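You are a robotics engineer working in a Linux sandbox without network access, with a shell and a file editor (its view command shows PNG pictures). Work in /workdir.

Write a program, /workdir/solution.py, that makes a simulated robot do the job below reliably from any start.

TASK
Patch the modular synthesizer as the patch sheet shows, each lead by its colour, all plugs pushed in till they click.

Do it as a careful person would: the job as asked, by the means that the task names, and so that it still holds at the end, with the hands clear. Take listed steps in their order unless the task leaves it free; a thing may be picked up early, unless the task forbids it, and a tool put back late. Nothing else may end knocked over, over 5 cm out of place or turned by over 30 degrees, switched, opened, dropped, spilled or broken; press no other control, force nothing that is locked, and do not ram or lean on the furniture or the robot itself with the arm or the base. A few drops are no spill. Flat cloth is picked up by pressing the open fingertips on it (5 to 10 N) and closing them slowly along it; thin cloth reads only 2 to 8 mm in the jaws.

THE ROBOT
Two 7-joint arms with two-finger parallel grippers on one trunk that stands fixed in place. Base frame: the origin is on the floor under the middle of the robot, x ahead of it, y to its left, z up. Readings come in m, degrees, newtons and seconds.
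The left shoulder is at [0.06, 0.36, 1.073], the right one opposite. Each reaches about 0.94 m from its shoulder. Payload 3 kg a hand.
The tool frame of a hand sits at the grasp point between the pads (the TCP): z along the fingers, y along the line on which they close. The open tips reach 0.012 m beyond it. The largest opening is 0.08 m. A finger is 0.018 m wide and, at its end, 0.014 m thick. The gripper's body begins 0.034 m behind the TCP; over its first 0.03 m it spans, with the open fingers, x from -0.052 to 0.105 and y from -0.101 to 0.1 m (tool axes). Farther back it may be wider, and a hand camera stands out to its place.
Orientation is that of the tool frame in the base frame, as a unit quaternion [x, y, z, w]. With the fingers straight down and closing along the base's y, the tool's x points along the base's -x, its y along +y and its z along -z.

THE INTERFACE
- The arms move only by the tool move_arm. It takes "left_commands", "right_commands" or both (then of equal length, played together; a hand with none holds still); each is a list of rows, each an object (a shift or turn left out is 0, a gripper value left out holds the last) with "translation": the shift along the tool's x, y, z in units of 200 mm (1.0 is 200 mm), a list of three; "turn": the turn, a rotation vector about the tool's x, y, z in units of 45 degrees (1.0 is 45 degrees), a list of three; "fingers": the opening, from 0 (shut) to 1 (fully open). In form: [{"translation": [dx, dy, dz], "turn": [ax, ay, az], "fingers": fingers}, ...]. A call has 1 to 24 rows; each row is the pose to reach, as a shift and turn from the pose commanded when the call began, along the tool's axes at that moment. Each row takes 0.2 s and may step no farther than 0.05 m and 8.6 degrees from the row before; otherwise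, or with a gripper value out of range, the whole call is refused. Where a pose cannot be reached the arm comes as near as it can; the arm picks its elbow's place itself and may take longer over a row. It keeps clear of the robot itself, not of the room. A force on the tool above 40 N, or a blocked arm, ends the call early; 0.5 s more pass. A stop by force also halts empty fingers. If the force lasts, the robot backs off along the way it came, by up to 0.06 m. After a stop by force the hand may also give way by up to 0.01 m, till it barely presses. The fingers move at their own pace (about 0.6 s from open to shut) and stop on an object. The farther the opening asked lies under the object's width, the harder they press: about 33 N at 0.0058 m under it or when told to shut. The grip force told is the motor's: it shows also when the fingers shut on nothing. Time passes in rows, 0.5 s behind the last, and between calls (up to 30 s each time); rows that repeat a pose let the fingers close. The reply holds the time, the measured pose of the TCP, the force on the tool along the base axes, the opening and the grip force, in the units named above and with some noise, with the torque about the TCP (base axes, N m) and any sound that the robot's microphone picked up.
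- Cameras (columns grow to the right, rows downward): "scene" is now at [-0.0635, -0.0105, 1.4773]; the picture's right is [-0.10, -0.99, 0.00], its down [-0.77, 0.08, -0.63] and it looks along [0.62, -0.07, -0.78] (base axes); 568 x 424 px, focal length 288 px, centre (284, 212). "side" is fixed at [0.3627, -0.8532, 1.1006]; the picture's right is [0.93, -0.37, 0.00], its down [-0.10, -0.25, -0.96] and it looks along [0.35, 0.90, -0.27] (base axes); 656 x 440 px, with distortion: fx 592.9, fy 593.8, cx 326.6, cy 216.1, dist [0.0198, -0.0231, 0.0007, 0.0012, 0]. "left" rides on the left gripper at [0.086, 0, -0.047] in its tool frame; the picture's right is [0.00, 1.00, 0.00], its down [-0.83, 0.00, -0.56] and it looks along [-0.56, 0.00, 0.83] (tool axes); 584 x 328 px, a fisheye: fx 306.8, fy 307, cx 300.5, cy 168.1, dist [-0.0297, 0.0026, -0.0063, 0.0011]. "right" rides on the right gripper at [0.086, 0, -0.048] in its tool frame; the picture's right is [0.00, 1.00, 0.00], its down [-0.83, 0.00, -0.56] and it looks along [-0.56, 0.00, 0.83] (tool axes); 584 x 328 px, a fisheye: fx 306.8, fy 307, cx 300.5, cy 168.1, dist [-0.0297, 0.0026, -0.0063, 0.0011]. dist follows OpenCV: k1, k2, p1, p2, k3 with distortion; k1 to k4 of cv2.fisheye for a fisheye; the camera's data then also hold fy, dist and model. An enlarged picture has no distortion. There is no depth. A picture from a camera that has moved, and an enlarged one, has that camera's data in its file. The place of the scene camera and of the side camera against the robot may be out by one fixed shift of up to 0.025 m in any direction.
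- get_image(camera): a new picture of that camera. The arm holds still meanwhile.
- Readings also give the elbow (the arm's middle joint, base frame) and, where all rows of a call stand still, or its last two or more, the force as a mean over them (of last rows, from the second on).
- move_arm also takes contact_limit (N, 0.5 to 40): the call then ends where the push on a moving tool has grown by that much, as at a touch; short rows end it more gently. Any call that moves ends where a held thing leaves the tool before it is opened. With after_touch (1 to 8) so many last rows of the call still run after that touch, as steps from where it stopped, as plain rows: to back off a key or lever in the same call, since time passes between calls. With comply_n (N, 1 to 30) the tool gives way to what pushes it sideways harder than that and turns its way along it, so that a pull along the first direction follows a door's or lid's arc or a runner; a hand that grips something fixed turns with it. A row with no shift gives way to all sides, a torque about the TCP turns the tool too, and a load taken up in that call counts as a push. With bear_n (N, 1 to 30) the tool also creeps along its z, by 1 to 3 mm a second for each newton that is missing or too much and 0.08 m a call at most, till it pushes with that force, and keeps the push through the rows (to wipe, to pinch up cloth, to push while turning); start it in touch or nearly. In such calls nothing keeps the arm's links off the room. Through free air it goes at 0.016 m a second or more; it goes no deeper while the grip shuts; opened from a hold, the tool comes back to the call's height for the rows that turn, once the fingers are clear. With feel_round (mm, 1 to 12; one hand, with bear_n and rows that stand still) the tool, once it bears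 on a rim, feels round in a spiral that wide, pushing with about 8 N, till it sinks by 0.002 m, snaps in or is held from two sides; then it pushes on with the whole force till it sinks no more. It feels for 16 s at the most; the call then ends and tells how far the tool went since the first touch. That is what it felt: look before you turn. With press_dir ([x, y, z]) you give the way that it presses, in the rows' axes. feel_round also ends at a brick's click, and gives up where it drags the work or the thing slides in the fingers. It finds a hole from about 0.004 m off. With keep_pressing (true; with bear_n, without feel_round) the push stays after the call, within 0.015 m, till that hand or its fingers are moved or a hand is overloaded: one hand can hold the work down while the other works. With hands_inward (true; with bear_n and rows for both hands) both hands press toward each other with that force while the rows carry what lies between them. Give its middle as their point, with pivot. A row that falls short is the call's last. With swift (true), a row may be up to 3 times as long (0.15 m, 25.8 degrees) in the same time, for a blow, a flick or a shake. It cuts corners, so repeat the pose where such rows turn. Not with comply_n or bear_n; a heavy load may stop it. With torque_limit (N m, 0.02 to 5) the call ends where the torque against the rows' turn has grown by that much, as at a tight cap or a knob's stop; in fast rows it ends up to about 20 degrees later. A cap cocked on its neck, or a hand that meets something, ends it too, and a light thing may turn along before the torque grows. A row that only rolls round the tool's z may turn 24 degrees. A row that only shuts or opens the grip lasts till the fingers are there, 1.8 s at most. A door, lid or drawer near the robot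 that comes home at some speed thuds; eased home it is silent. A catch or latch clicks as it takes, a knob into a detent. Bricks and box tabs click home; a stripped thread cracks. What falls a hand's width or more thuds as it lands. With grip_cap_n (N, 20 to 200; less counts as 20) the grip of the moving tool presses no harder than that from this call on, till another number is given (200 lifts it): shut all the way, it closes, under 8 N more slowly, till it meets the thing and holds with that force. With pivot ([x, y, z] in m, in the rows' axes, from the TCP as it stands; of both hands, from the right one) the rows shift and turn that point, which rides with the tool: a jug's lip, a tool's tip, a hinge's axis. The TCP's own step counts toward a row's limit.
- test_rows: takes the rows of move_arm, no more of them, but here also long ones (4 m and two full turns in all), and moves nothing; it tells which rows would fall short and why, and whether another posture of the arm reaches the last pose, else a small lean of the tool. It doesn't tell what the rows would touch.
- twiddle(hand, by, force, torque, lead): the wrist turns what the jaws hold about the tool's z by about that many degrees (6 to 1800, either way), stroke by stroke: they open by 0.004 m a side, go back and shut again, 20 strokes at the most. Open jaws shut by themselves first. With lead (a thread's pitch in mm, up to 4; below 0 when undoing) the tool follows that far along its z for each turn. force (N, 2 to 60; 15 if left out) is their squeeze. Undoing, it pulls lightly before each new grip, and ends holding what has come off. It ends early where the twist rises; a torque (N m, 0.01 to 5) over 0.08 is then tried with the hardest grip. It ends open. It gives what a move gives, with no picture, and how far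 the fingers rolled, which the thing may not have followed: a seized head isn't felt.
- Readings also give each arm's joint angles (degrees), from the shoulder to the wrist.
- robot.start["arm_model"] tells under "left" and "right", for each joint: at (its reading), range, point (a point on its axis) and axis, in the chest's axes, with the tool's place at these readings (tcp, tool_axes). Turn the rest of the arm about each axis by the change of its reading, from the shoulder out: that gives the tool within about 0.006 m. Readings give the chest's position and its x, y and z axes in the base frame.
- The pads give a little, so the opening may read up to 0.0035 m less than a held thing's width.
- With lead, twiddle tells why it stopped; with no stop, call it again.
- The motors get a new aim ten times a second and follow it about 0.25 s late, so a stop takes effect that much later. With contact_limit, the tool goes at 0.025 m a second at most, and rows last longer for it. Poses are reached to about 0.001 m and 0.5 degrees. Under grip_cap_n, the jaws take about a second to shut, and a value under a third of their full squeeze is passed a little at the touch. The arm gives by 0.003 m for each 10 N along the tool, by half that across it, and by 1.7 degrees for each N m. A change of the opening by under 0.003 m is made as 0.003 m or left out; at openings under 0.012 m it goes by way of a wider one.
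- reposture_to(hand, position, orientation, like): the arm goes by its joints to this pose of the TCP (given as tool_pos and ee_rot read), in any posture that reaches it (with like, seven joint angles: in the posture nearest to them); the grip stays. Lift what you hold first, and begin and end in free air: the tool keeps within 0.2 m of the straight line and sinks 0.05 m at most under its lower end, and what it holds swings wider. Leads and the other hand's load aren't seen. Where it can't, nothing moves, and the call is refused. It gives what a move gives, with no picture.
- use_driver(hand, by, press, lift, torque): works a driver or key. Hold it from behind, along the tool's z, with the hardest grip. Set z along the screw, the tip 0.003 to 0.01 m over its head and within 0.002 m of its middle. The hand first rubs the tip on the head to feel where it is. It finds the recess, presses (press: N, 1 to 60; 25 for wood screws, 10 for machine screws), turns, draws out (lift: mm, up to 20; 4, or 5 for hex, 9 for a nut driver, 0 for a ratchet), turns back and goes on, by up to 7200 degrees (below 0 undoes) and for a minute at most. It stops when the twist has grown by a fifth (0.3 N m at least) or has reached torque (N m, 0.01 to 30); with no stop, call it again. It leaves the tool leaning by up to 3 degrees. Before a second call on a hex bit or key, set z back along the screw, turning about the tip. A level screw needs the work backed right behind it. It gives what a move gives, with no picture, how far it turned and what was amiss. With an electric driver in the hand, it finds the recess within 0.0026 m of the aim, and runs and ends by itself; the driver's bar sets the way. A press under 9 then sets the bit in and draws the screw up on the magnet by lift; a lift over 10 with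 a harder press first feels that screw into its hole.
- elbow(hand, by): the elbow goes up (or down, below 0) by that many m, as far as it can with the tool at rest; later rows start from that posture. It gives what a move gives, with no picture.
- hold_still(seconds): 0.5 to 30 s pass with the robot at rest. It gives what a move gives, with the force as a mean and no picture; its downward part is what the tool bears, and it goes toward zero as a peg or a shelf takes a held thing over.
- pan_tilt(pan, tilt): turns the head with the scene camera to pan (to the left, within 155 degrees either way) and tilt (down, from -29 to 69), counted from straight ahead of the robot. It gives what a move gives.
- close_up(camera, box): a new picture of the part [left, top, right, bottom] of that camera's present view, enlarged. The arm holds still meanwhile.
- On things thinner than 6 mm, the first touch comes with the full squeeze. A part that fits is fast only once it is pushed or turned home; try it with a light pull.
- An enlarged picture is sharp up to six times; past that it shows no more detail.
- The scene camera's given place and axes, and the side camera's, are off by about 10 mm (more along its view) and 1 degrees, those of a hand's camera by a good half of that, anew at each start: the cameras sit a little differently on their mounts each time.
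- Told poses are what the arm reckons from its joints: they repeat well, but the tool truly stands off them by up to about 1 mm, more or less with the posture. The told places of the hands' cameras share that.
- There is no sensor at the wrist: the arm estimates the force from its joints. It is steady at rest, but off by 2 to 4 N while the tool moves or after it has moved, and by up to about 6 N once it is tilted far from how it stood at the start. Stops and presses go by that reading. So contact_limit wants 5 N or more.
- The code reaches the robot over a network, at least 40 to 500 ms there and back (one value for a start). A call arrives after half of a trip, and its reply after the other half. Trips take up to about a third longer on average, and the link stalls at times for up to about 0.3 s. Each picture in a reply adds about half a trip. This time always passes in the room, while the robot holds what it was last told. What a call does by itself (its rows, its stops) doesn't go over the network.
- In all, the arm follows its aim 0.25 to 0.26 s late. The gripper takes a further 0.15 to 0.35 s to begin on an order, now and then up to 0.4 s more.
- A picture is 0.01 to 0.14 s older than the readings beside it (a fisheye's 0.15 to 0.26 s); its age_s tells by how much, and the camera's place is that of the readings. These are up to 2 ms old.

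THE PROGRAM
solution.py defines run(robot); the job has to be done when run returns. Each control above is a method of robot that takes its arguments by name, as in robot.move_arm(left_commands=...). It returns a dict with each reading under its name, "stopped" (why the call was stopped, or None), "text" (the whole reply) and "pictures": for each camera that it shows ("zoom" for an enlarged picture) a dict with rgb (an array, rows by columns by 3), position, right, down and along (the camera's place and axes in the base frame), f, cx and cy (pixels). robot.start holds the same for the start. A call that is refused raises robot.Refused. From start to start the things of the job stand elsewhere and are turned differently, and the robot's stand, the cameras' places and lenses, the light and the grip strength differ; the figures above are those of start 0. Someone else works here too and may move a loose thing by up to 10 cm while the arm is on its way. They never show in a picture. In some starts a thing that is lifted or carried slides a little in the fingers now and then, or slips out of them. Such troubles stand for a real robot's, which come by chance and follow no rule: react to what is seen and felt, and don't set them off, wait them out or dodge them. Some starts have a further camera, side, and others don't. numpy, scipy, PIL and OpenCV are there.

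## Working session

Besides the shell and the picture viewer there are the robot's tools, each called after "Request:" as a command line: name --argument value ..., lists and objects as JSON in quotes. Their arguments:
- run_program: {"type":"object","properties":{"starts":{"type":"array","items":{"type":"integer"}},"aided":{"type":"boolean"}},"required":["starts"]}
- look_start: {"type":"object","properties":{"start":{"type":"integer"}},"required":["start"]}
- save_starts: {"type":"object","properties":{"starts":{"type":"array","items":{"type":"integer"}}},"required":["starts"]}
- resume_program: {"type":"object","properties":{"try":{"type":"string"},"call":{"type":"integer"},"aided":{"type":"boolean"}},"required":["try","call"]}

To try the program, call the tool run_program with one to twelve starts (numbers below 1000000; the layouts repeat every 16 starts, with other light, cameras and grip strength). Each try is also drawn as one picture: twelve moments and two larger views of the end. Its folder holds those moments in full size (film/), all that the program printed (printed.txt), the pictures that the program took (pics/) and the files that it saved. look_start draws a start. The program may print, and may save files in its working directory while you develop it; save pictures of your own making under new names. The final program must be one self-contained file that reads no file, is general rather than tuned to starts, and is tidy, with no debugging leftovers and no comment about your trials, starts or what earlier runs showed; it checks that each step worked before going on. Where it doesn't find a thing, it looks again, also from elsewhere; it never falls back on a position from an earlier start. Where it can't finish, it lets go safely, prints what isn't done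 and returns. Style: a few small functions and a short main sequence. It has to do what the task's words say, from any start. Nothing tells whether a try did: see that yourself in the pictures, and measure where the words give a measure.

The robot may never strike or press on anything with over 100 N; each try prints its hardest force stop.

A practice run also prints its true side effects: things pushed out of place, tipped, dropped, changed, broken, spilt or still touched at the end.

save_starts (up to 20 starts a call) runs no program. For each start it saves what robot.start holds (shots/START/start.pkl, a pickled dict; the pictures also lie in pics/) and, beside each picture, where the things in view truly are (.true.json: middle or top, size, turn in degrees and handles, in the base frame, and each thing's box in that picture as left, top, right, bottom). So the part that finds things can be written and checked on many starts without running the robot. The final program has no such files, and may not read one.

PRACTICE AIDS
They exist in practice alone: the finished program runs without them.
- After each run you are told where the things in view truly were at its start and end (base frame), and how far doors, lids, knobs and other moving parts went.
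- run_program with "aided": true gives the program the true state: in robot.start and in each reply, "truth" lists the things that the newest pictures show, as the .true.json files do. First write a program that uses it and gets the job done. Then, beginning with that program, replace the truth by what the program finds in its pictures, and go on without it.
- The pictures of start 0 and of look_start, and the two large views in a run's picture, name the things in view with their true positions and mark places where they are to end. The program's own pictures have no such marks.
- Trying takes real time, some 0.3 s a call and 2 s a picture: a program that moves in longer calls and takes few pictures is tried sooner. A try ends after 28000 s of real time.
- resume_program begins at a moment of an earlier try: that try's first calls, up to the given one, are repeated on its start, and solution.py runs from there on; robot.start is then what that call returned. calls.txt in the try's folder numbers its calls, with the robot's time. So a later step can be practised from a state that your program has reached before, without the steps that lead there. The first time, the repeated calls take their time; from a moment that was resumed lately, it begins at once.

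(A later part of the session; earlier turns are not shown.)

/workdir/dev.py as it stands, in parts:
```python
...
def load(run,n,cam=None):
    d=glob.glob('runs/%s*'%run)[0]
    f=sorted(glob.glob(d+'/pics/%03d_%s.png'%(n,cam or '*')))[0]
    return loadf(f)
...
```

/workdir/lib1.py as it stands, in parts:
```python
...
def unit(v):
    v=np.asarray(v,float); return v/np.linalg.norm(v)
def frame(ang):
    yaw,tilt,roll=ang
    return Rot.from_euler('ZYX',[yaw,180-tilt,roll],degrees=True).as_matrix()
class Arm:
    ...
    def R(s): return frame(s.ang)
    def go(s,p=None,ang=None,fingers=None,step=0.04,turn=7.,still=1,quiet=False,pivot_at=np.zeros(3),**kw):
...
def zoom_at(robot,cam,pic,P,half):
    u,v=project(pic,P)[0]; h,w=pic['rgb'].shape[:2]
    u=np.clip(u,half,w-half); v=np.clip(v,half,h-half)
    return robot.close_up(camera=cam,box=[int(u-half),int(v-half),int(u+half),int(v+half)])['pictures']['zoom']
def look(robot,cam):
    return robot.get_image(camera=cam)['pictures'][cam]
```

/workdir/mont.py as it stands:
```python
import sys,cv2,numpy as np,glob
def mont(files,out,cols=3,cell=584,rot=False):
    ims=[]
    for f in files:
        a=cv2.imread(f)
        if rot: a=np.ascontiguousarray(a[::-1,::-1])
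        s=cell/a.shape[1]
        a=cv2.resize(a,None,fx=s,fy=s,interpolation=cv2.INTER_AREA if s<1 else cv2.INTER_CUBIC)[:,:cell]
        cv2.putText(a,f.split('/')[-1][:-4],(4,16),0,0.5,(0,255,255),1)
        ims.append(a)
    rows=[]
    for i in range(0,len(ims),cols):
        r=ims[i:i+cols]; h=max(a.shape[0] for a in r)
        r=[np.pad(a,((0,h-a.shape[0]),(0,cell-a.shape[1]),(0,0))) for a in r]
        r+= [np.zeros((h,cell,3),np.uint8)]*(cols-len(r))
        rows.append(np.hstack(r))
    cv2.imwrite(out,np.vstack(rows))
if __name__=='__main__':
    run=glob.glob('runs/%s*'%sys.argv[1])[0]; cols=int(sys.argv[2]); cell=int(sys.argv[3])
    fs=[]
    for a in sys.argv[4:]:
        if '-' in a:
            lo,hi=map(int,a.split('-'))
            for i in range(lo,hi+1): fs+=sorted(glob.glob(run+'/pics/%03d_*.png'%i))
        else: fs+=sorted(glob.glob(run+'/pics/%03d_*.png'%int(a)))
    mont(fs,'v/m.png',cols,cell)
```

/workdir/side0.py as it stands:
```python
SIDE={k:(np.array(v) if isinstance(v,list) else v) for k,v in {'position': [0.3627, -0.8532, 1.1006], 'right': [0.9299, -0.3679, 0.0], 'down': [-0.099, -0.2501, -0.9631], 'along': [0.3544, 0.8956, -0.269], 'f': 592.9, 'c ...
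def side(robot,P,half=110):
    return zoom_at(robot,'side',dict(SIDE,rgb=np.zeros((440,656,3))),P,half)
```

```bash
cd /workdir; head -c 2500 runs/007*/printed.txt; python3 mont.py 007 5 380 1-180
```

```text
every row is in reach
left hand would fall short: row 1 (row 1: the arm is stretched; short by 0.266 m and 0.0 degrees; no clear posture reaches the last pose from here)
{'stopped': None, 'text': 'every row is in reach', 'every row is in reach': '', 'pictures': {}}
left t 4.4 at [0.6256 0.3077 0.8353] err 0.0008 0.2 F [0.3, -1.5, 0.7] w 0.028 0.0 q [2.7, 24.9, 0.7, 123.5, 27.6, 32.5, 75.0] []
left t 6.0 at [0.6252 0.3072 0.7634] err 0.0006 0.2 F [0.2, -1.4, 1.5] w 0.028 0.0 q [1.3, 34.7, 3.1, 120.8, 31.3, 25.6, 70.5] []
left t 8.4 at [0.6249 0.3075 0.7532] err 0.0043 0.2 F [0.9, -2.7, 1.2] w 0.028 0.0 q [1.1, 36.1, 3.4, 120.3, 31.7, 24.8, 69.9] ["stopped in row 9 (left hand): the force on the tool changed by as much as was asked; the commanded pose now lies on the row's line, as far along as the tool got"]
left t 9.5 at [0.6252 0.3075 0.7541] err 0.0007 0.2 F [0.6, -2.5, 1.0] w 0.028 0.1 q [1.1, 36.0, 3.4, 120.4, 31.7, 24.8, 69.9] []
left t 10.8 at [0.6251 0.3075 0.754 ] err 0.0008 0.2 F [0.8, -2.6, 1.0] w 0.0101 33.3 q [1.1, 36.0, 3.4, 120.4, 31.7, 24.8, 69.9] []
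front in tool [1.12712359e-02 3.34056836e-17 1.20270213e-02]
left t 12.9 at [0.625  0.3073 0.8746] err 0.0008 0.2 F [0.7, -2.5, -0.4] w 0.0101 32.8 q [4.1, 19.9, -1.0, 124.1, 25.8, 36.8, 77.3] []
left t 18.6 at [0.6195 0.1644 0.9223] err 0.0016 0.1 F [-1.6, -3.7, -2.4] w 0.0098 33.4 q [-29.6, 36.7, 31.5, 129.4, -66.8, -32.4, 10.4] []
left t 22.4 at [0.62   0.1465 0.9229] err 0.0210 37.3 F [0.0, -3.4, -3.5] w 0.0098 33.5 q [-56.0, 58.8, 73.2, 139.1, 8.8, -15.8, -78.2] ['the left forearm leant on something, up to 28 N', 'stops so far: 1', 'stopped in row 2 (left hand): the arm was blocked (forearm on something outside); the commanded pose is now the measured one']
right t 27.4 at [0.6197 0.0397 0.9112] err 0.0006 0.2 F [2.4, 1.4, 1.0] w 0.0244 0.1 q [50.8, 45.5, -34.4, 108.0, 122.5, 93.1, -141.4] ['stops so far: 1']
right t 32.3 at [0.619 0.118 0.908] err 0.0010 0.2 F [3.9, 1.1, 0.6] w 0.0244 0.0 q [54.2, 49.0, -31.2, 100.2, 127.6, 86.0, -138.8] ['stops so far: 1']
right t 33.6 at [0.6189 0.1167 0.9077] err 0.0017 0.2 F [0.0, -0.9, 1.5] w 0.0 23.6 q [54.1, 49.0, -31.2, 100.3, 127.5, 86.1, -138.9] ['stops so far: 1']
left t 35.4 at [0.6219 0.1495 0.9237] err 0.0036 0.4 F [4.8, 1.7, -1.1] w 0.021 0.0 q [-56.2, 58.7, 73.2, 139.0, 8.7, -16.0, -78.2] ['stops so far: 1']
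left t 38.5 at [0.6202 0.1199 0.9407] err 0.0008 0.3 F [1.0, -3.1, -1.4] w 0.0218 0.0 q [-36.1, 30.4, 57.5, 120.0, -2.3, 35.4, -72.2] [
```

View /workdir/v/m.png

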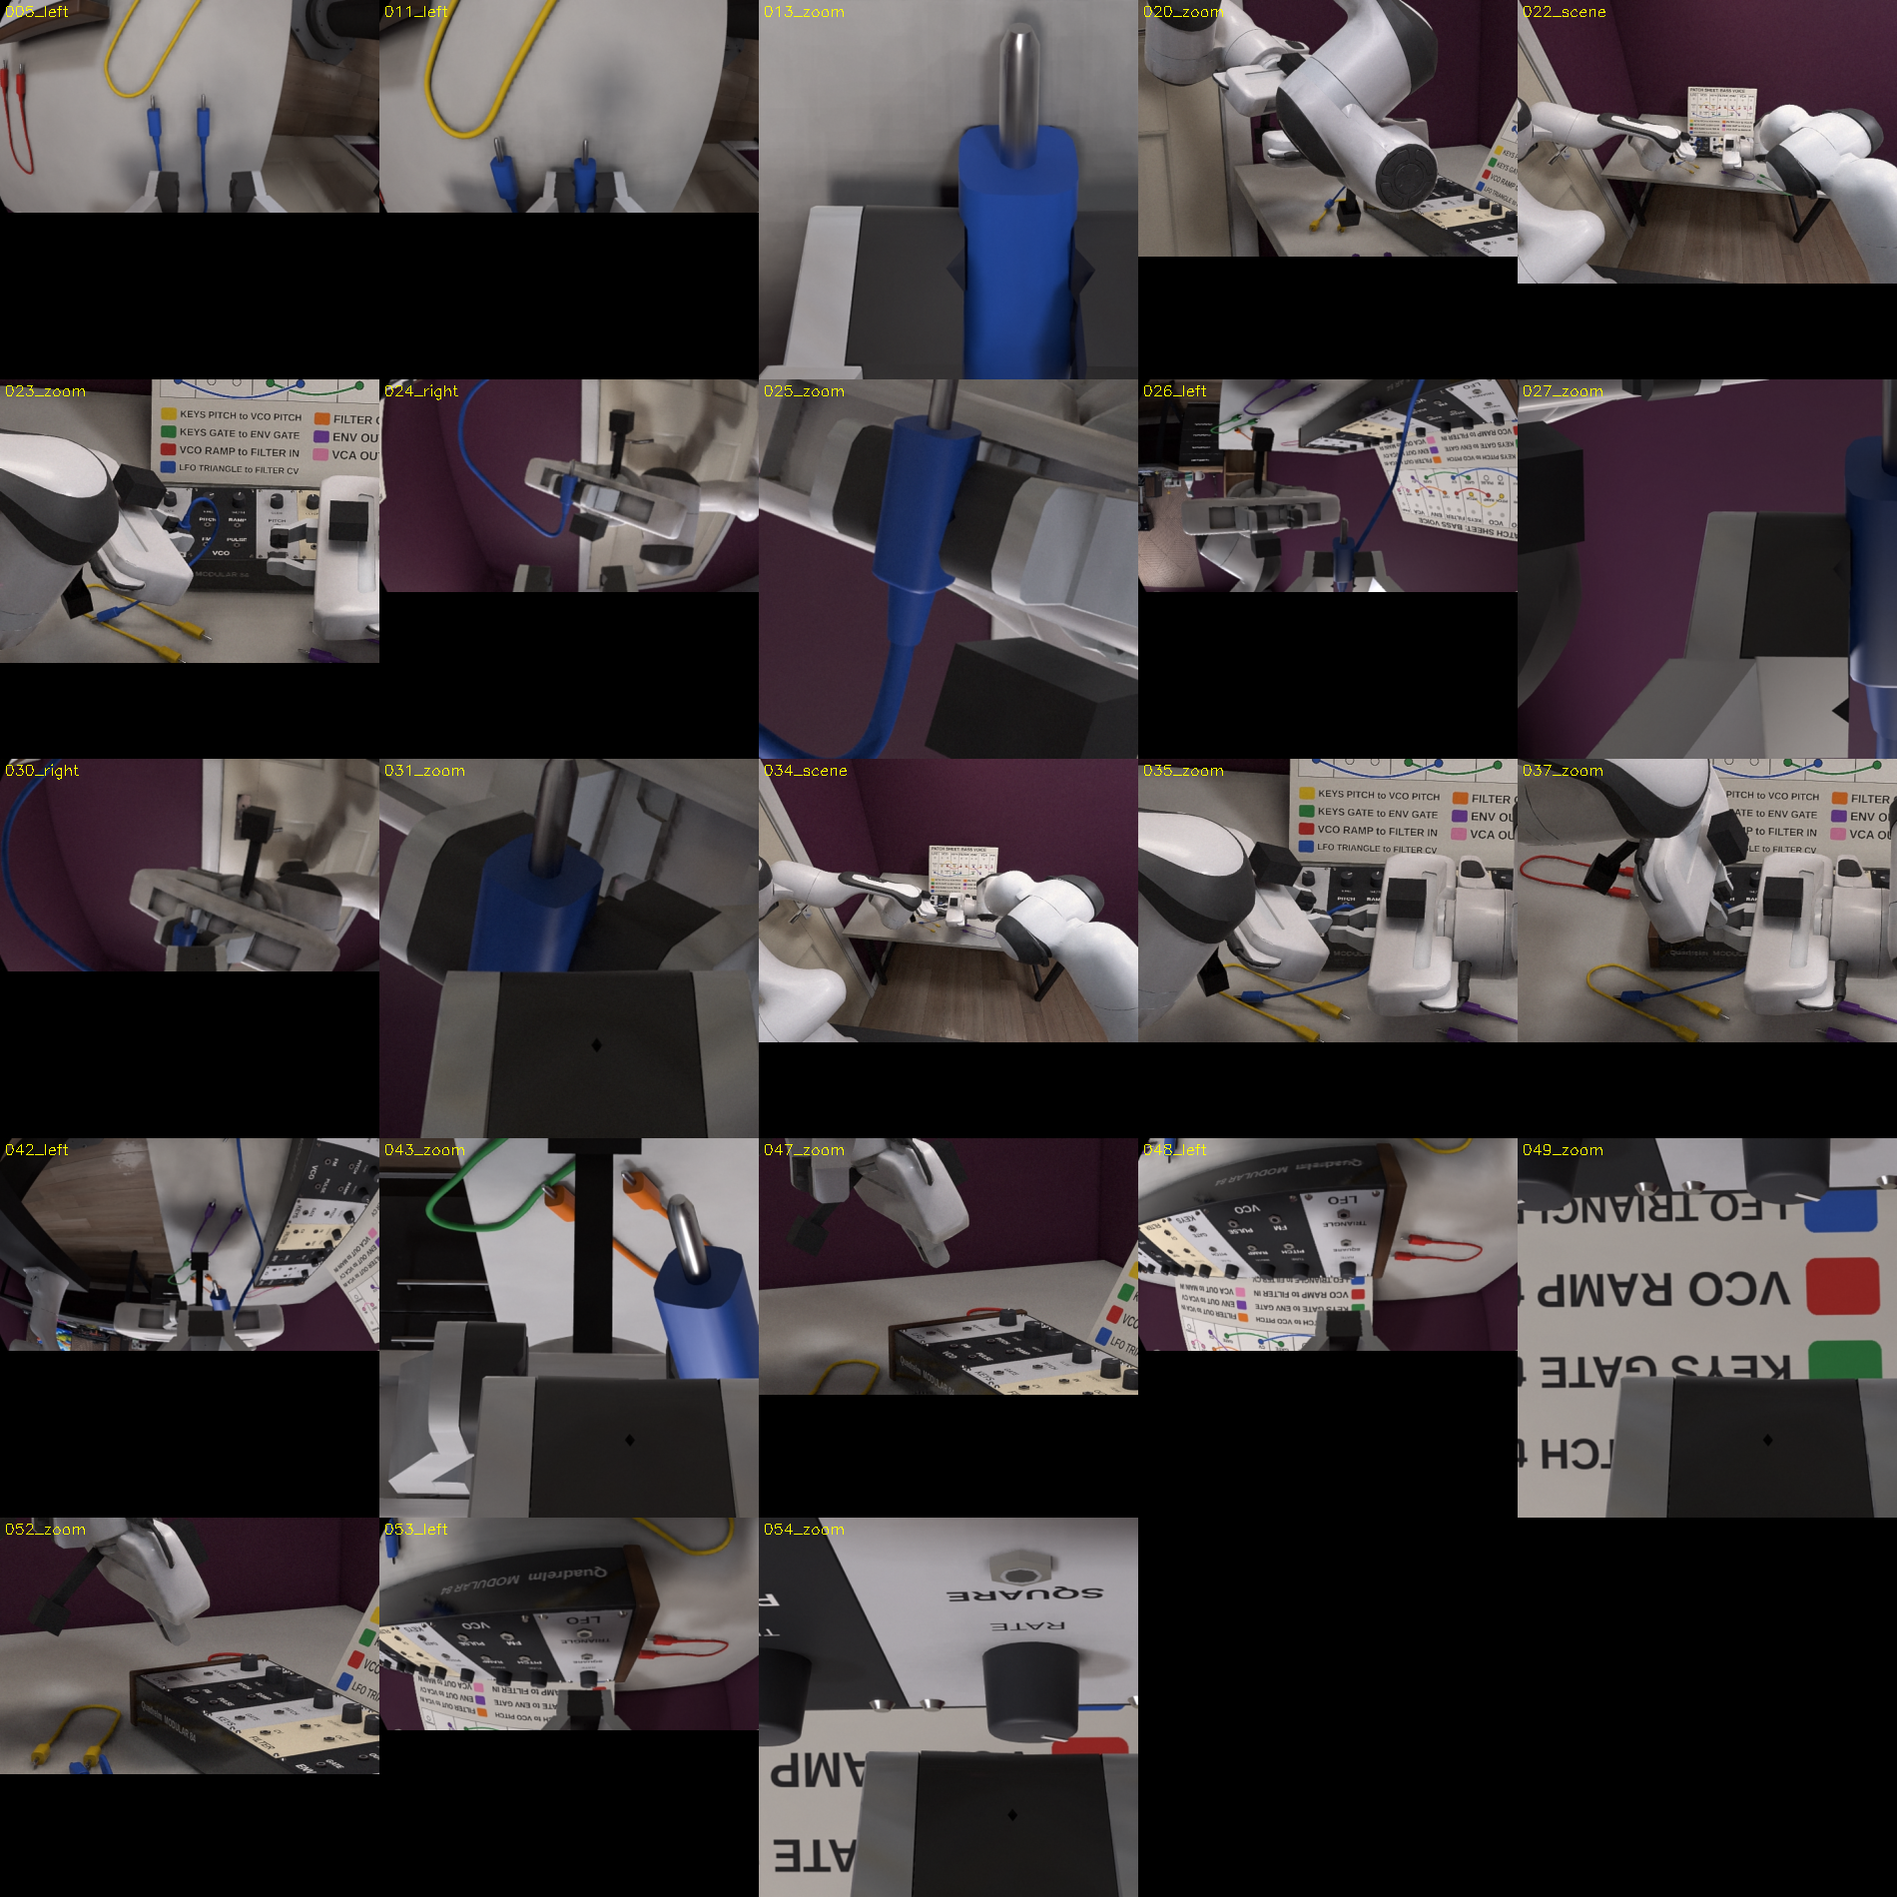

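```bash
cd /workdir; cat > kin.py <<'EOF'
import pickle, numpy as np
from lib1 import *
st=pickle.load(open('shots/0/start.pkl','rb'))
def fk(hand,q):
    m=st['arm_model'][hand]; R=np.eye(3); t=np.array([0,0,1.073]); pts=[];ax=[]
    for p,a,d in zip(m['point'],m['axis'],np.radians(np.array(q)-m['at'])):
        p=np.array(p);a=unit(a)
        pts.append(R@p+t);ax.append(R@a)
        Q=Rot.from_rotvec(a*d).as_matrix()
        t=t+R@(p-Q@p); R=R@Q
    return R@m['tcp']+t,R@np.array(m['tool_axes']).T,np.array(pts),np.array(ax)
def ik(hand,p,R,q0,w3=1.0,it=200):
    q=np.array(q0,float)
    for _ in range(it):
        P,Q,pts,ax=fk(hand,q)
        e=np.r_[p-P,0.3*Rot.from_matrix(R@Q.T).as_rotvec(),-w3*0.01*np.radians(q[2])]
        J=np.vstack([np.cross(ax,P-pts).T,0.3*ax.T,w3*0.01*np.eye(7)[2]])
        d=np.degrees(np.linalg.solve(J.T@J+1e-5*np.eye(7),J.T@e)); d*=min(1,8/max(np.abs(d).max(),1e-9)); q+=d
        if np.abs(d).max()<0.01: break
    return q,np.linalg.norm(e[:6])
if __name__=='__main__':
    np.set_printoptions(precision=3,suppress=True,linewidth=200)
    for h,q in [('left',[-56.0, 58.8, 73.2, 139.1, 8.8, -15.8, -78.2]),('right',[50.8, 45.5, -34.4, 108.0, 122.5, 93.1, -141.4]),('right',[106.6, 27.1, -92.5, 128.6, 32.3, 57.3, -5.2])]:
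        P,Q,pts,ax=fk(h,q); print(P,pts[[3,4,6]])
    for h,sg in (('left',1),('right',-1)):
      for y in (0.15,0,-0.15):
        q=st['arm_model'][h]['at']
        for yaw in np.linspace(0,-90*sg,6): q,e=ik(h,np.array([0.62,y,0.92]),frame([yaw,0,0]),q)
        for t in range(0,91,15):
            q,e=ik(h,np.array([0.62,y,0.92]),frame([yaw,t,0]),q)
            if t in(30,60,90):print(h,y,t,q.round(0),round(e,4),fk(h,q)[2][[3,4]].ravel())
    # table corners
    p=st['pictures']['scene']
    for uv in [(69,222),(449,200),(416,108)]:
        d=p['along']+(uv[0]-p['cx'])/p['f']*p['right']+(uv[1]-p['cy'])/p['f']*p['down']
        print(p['position']+d*(0.74-p['position'][2])/d[2])
    for uv in [(140,312),(118,335),(160,268)]:
        d=p['along']+(uv[0]-p['cx'])/p['f']*p['right']+(uv[1]-p['cy'])/p['f']*p['down']
        print(p['position']+d*(0-p['position'][2])/d[2])
EOF
python3 kin.py
```

```text
[0.62  0.146 0.923] [[0.283 0.55  1.216]
 [0.446 0.254 1.016]
 [0.573 0.217 0.975]]
[0.62  0.04  0.911] [[ 0.269 -0.178  1.246]
 [ 0.565 -0.164  0.988]
 [ 0.62  -0.06   0.915]]
[ 0.55 -0.2   1.  ] [[ 0.099 -0.202  1.356]
 [ 0.462 -0.191  1.207]
 [ 0.55  -0.199  1.1  ]]
left 0.15 30 [  15.   18.    0.  120.   45.   43. -109.] 0.0 [0.232 0.313 1.346 0.537 0.229 1.114]
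left 0.15 60 [   7.   23.    0.  118.   75.   63. -136.] 0.0 [0.26  0.335 1.33  0.559 0.297 1.079]
left 0.15 90 [   0.   35.    0.  114.   90.   90. -149.] 0.0 [0.309 0.358 1.284 0.575 0.357 0.996]
left 0 30 [ 29.  26.   0. 109.  45.  38. -96.] 0.0 [0.246 0.256 1.32  0.533 0.096 1.104]
left 0 60 [  23.   29.    0.  111.   85.   53. -131.] 0.0 [0.266 0.273 1.311 0.554 0.15  1.074]
left 0 90 [  17.   38.    0.  109.  104.   81. -148.] 0.0 [0.308 0.286 1.273 0.574 0.207 0.995]
left -0.15 30 [ 40.  39.   0.  90.  39.  38. -79.] 0.0 [ 0.263  0.192  1.266  0.534 -0.032  1.091]
left -0.15 60 [  36.   39.    0.   94.   88.   44. -122.] 0.0 [0.273 0.204 1.265 0.546 0.006 1.064]
left -0.15 90 [  31.   46.    0.   95.  115.   71. -145.] 0.0 [0.304 0.215 1.235 0.569 0.057 0.992]
right 0.15 30 [ 40.  39.   0.  90.  39.  38. -79.] 0.0 [ 0.263 -0.192  1.266  0.534  0.032  1.091]
right 0.15 60 [  36.   39.    0.   94.   89.   44. -122.] 0.0 [ 0.273 -0.205  1.266  0.546 -0.006  1.064]
right 0.15 90 [  31.   46.    0.   95.  115.   71. -145.] 0.0 [ 0.304 -0.215  1.235  0.569 -0.057  0.992]
right 0 30 [ 29.  26.   0. 109.  45.  38. -96.] 0.0 [ 0.246 -0.256  1.32   0.532 -0.096  1.104]
right 0 60 [  23.   29.    0.  111.   85.   53. -131.] 0.0 [ 0.266 -0.273  1.311  0.554 -0.15   1.074]
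right 0 90 [  17.   38.    0.  110.  104.   81. -148.] 0.0 [ 0.308 -0.286  1.273  0.574 -0.207  0.995]
right -0.15 30 [  15.   18.    0.  120.   45.   43. -109.] 0.0 [ 0.232 -0.313  1.347  0.537 -0.228  1.114]
right -0.15 60 [   7.   23.    0.  118.   75.   63. -136.] 0.0 [ 0.26  -0.335  1.33   0.559 -0.297  1.079]
right -0.15 90 [   0.   35.    0.  114.   90.   90. -149.] 0.0 [ 0.309 -0.359  1.285  0.575 -0.357  0.996]
[0.557 0.614 0.74 ]
[ 0.52  -0.635  0.74 ]
[ 1.076 -0.744  0.74 ]
[0.54 0.67 0.  ]
[0.435 0.754 0.   ]
[0.786 0.609 0.   ]
```

```bash
cd /workdir; cat > e6.py <<'EOF'
def brief(r,n): print('   ',r['time'],r[n+'_tool_pos'],r[n+'_joint angles'],r[n+'_elbow'],[l for l in r['text'].split('\n') if not l.startswith(('left_','right_','chest','head','time','left joints','right joints'))])
def run(robot):
    L,R=Arm(robot,'left'),Arm(robot,'right')
    c=np.array([0.626,0.303,0.7455]); a=unit([0.626-0.624,0.303-0.325,0])
    yaw=np.degrees(np.arctan2(-a[1],-a[0])); al=15
    front=c+a*0.010
    tcp=front-a*0.014+np.array([0,0,0.0095])
    L.go(tcp+[0,0,0.06],[yaw,-al,0],fingers=0.35,still=0)
    L.go(tcp+[0,0,0.004])
    L.go(tcp-[0,0,0.006],step=0.002,contact_limit=6)
    L.go(L.p+[0,0,0.001])
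    L.go(fingers=0,still=0)
    loc=L.R.T@(front-L.p); print('front in tool',loc)
    L.go(L.p+[0,0,0.12])
    S=np.array([0.62,0.12,0.92]); A=[90,-30,0]
    L.go(S-frame(A)@loc,A,still=2)
    d=frame(A)@[np.cos(np.radians(al)),0,np.sin(np.radians(al))]
    B=[90,90,0]; pb=S+d*0.009+[0,-0.007,0]
    R.go(pb+[0,-0.15,0.05],[90,0,0],fingers=0.3,still=0)
    R.go(pb+[0,-0.06,0],B,still=2)
    brief(robot.elbow(hand='right',by=0.2),'right')
    robot.pan_tilt(pan=5,tilt=40)
    ps=look(robot,'scene'); zoom_at(robot,'scene',ps,S,45)
    p=look(robot,'right'); zoom_at(robot,'right',p,S,50)
    p=look(robot,'left'); zoom_at(robot,'left',p,S,50)
    R.go(pb,step=0.02)
    R.go(fingers=0,still=0)
    p=look(robot,'right'); zoom_at(robot,'right',p,S,50)
    L.go(fingers=0.27,still=0)
    zoom_at(robot,'scene',ps,S,45)
    A2=[90,-80,0]; loc2=np.array([0.0096,0,0.0193])
    L.go(S-frame(A2)@loc2,A2,pivot_at=np.array([0,0,0.006]),still=2)
    zoom_at(robot,'scene',ps,S,45)
    L.go(fingers=0,still=0)
    R.go(fingers=0.3,still=0)
    R.go(pb+[0,-0.06,0])
    p=look(robot,'left'); zoom_at(robot,'left',p,S,50)
    R.go([0.55,-0.2,1.0],[90,0,0])
    A3=[0,25,0]
    L.go(S+[0,0.03,0],[60,-10,0],still=0)
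    L.go(np.array([0.7455,0.1806,0.794+0.014+0.04])-frame(A3)@loc2,A3,still=2)
    side(robot,L.p,60)
    p=look(robot,'left'); zoom_at(robot,'left',p,L.p+L.R@loc2,50)
    L.go(L.p-[0,0,0.03],still=2)
    side(robot,L.p,60)
    p=look(robot,'left'); zoom_at(robot,'left',p,L.p+L.R@loc2,50)
EOF
cat lib1.py side0.py e6.py > solution.py
```

```text
(no output)
```

Request:
run_program --starts '[0]'

```text
start 0: the program ran to its end; ended at 49 s after 40 calls; force stops 0; side effects: syn blue lead b is still touched; syn blue lead is still touched; picture: runs/008_start0/film.png
truly, at the start (base frame, m): yellow patch lead middle [0.679, 0.228, 0.743]; yellow plug middle [0.656, 0.135, 0.745], turned -68.0 degrees; yellow plug middle [0.617, 0.155, 0.745], turned -167.0 degrees; green patch lead middle [0.573, -0.277, 0.743]; green plug middle [0.593, -0.183, 0.745], turned 15.0 degrees; green plug middle [0.633, -0.202, 0.745], turned 5.0 degrees; red patch lead middle [0.886, 0.368, 0.743]; red plug middle [0.891, 0.272, 0.745], turned -150.0 degrees; red plug middle [0.847, 0.28, 0.745], turned -150.0 degrees; blue patch lead middle [0.638, 0.398, 0.743]; blue plug middle [0.67, 0.308, 0.745], turned -134.0 degrees; blue plug middle [0.626, 0.303, 0.745], turned -34.0 degrees; orange patch lead middle [0.663, -0.365, 0.743]; orange plug middle [0.606, -0.288, 0.745], turned 62.0 degrees; orange plug middle [0.645, -0.27, 0.745], turned 64.0 degrees; purple patch lead middle [0.635, -0.101, 0.743]
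truly, at the end (base frame, m): yellow patch lead middle [0.68, 0.228, 0.743]; yellow plug middle [0.656, 0.135, 0.745], turned -166.0 degrees; yellow plug middle [0.617, 0.155, 0.745], turned -172.0 degrees; green patch lead middle [0.573, -0.277, 0.743]; green plug middle [0.593, -0.183, 0.745], turned 15.0 degrees; green plug middle [0.633, -0.202, 0.745], turned 5.0 degrees; red patch lead middle [0.886, 0.368, 0.743]; red plug middle [0.891, 0.272, 0.745], turned -150.0 degrees; red plug middle [0.847, 0.28, 0.745], turned -150.0 degrees; blue patch lead middle [0.725, 0.204, 0.8]; blue plug middle [0.695, 0.306, 0.746], turned 12.0 degrees; blue plug middle [0.747, 0.182, 0.829], turned -1.0 degrees; orange patch lead middle [0.663, -0.365, 0.743]; orange plug middle [0.606, -0.288, 0.745], turned 62.0 degrees; orange plug middle [0.645, -0.27, 0.745], turned 64.0 degrees; purple patch lead middle [0.635, -0.101, 0.743]
 0.2 F [0.3, -2.8, 1.4] w 0.028 0.1 q [0.8, 35.9, 3.6, 120.4, 32.2, 24.6, 69.4] []
left t 9.0 at [0.6251 0.3075 0.7543] err 0.0008 0.2 F [0.3, -2.9, 1.4] w 0.0101 33.4 q [0.8, 36.0, 3.6, 120.4, 32.2, 24.6, 69.4] []
front in tool [1.12194721e-02 3.34056836e-17 1.22202065e-02]
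left t 10.5 at [0.6256 0.3074 0.8743] err 0.0004 0.2 F [1.2, -1.7, -1.4] w 0.0101 33.0 q [3.9, 19.9, -0.9, 124.2, 26.3, 36.5, 77.0] []
left t 12.6 at [0.6196 0.1364 0.9245] err 0.0008 0.2 F [0.1, -1.6, -2.4] w 0.0101 33.3 q [7.2, 18.5, 10.1, 120.0, 41.6, 40.2, 74.6] []
right t 15.9 at [ 0.6193 -0.0455  0.9721] err 0.0008 0.2 F [2.2, 0.3, 0.7] w 0.0244 0.3 q [17.1, 22.4, 13.5, 103.7, -6.2, 54.8, -56.8] []
right t 19.6 at [0.6197 0.0445 0.9223] err 0.0004 0.2 F [0.0, 1.5, 1.8] w 0.0244 0.0 q [-24.5, 58.5, 55.8, 106.0, 76.2, 45.3, -147.9] []
    21.6 [0.6196, 0.0445, 0.9228] [13.4, 39.5, 8.8, 106.1, 103.7, 74.3, -147.9] [0.3141, -0.2862, 1.2648] ['right hand out of reach, approached as far as the arm can: row 1']
right t 26.0 at [0.619  0.1045 0.9228] err 0.0011 0.1 F [3.2, 1.9, 0.2] w 0.0244 0.0 q [17.3, 42.9, 11.4, 100.3, 106.9, 68.9, -147.3] []
right t 27.3 at [0.6197 0.1043 0.9229] err 0.0006 0.2 F [4.7, 1.8, 0.1] w 0.0022 33.6 q [17.3, 42.9, 11.3, 100.2, 106.9, 68.8, -147.3] []
left t 29.0 at [0.6203 0.1367 0.9248] err 0.0009 0.2 F [0.4, -0.7, -2.2] w 0.0221 0.0 q [7.2, 18.6, 10.1, 119.8, 41.4, 40.5, 74.7] []
left t 32.0 at [0.6202 0.1412 0.914 ] err 0.0006 0.3 F [0.7, -3.8, -1.4] w 0.0221 0.0 q [-14.0, 32.9, 18.9, 116.0, 80.7, 72.2, 33.9] []
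left t 33.5 at [0.62   0.141  0.9141] err 0.0004 0.3 F [-2.2, -3.9, -0.9] w 0.0104 33.5 q [-14.0, 32.8, 18.9, 116.0, 80.6, 72.2, 33.9] []
right t 34.8 at [0.6189 0.1045 0.9226] err 0.0011 0.2 F [1.5, 1.4, 1.1] w 0.0244 0.1 q [17.3, 42.8, 11.4, 100.4, 107.1, 68.8, -147.5] []
right t 36.1 at [0.6196 0.0442 0.9223] err 0.0004 0.2 F [2.4, 0.9, -0.7] w 0.0244 0.1 q [14.2, 39.3, 8.0, 106.3, 104.6, 74.4, -148.2] []
right t 40.1 at [ 0.5502 -0.2003  1.001 ] err 0.0011 0.1 F [0.4, 0.1, -0.6] w 0.0244 0.0 q [26.3, -0.5, -8.2, 130.2, 0.0, 50.4, -72.0] []
left t 43.0 at [0.6201 0.1507 0.92  ] err 0.0007 0.2 F [2.0, -2.1, -0.7] w 0.0104 33.0 q [14.6, 20.3, 4.0, 114.5, 11.3, 47.7, 70.7] []
left t 46.1 at [0.7457 0.1815 0.8701] err 0.0011 0.2 F [0.7, -1.2, -2.3] w 0.0104 32.7 q [13.8, 35.4, -0.4, 107.5, -23.5, 13.7, 35.3] []
left t 48.2 at [0.7459 0.1817 0.8399] err 0.0012 0.2 F [0.4, -2.9, -0.2] w 0.0104 33.2 q [15.0, 39.0, -2.0, 106.5, -24.2, 10.9, 36.7] []
```

```bash
cd /workdir; head -c 1700 runs/008*/printed.txt; python3 mont.py 008 5 380 1-180
```

```text
left t 3.5 at [0.6252 0.308  0.8155] err 0.0012 0.3 F [2.3, -0.7, 1.7] w 0.028 0.0 q [2.1, 27.4, 1.5, 123.1, 29.3, 30.3, 73.4] []
left t 4.8 at [0.6256 0.3072 0.7595] err 0.0005 0.2 F [1.5, -2.0, 1.0] w 0.028 0.0 q [1.0, 35.3, 3.5, 120.6, 32.0, 25.1, 69.8] []
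left t 6.6 at [0.6252 0.3078 0.7534] err 0.0045 0.1 F [0.4, -2.5, 1.4] w 0.028 0.1 q [0.8, 36.1, 3.6, 120.3, 32.2, 24.6, 69.4] ["stopped in row 6 (left hand): the force on the tool changed by as much as was asked; the commanded pose now lies on the row's line, as far along as the tool got"]
left t 7.7 at [0.6251 0.3075 0.7543] err 0.0008 0.2 F [0.3, -2.8, 1.4] w 0.028 0.1 q [0.8, 35.9, 3.6, 120.4, 32.2, 24.6, 69.4] []
left t 9.0 at [0.6251 0.3075 0.7543] err 0.0008 0.2 F [0.3, -2.9, 1.4] w 0.0101 33.4 q [0.8, 36.0, 3.6, 120.4, 32.2, 24.6, 69.4] []
front in tool [1.12194721e-02 3.34056836e-17 1.22202065e-02]
left t 10.5 at [0.6256 0.3074 0.8743] err 0.0004 0.2 F [1.2, -1.7, -1.4] w 0.0101 33.0 q [3.9, 19.9, -0.9, 124.2, 26.3, 36.5, 77.0] []
left t 12.6 at [0.6196 0.1364 0.9245] err 0.0008 0.2 F [0.1, -1.6, -2.4] w 0.0101 33.3 q [7.2, 18.5, 10.1, 120.0, 41.6, 40.2, 74.6] []
right t 15.9 at [ 0.6193 -0.0455  0.9721] err 0.0008 0.2 F [2.2, 0.3, 0.7] w 0.0244 0.3 q [17.1, 22.4, 13.5, 103.7, -6.2, 54.8, -56.8] []
right t 19.6 at [0.6197 0.0445 0.9223] err 0.0004 0.2 F [0.0, 1.5, 1.8] w 0.0244 0.0 q [-24.5, 58.5, 55.8, 106.0, 76.2, 45.3, -147.9] []
    21.6 [0.6196, 0.0445, 0.9228] [13.4, 39.5, 8.8, 106.1, 103.7, 74.3, -147.9] [0.3141, -0.2862, 1.2648] ['right hand out of reach, approached as far as the arm can: row 1']
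right t 26.0 at [0.619  0.1045 0.9228] err 0.0011 0.1 F [3.2, 1.9, 0.2] w 0.0244 0.0 q [17.3, 42.9, 11.4,
```

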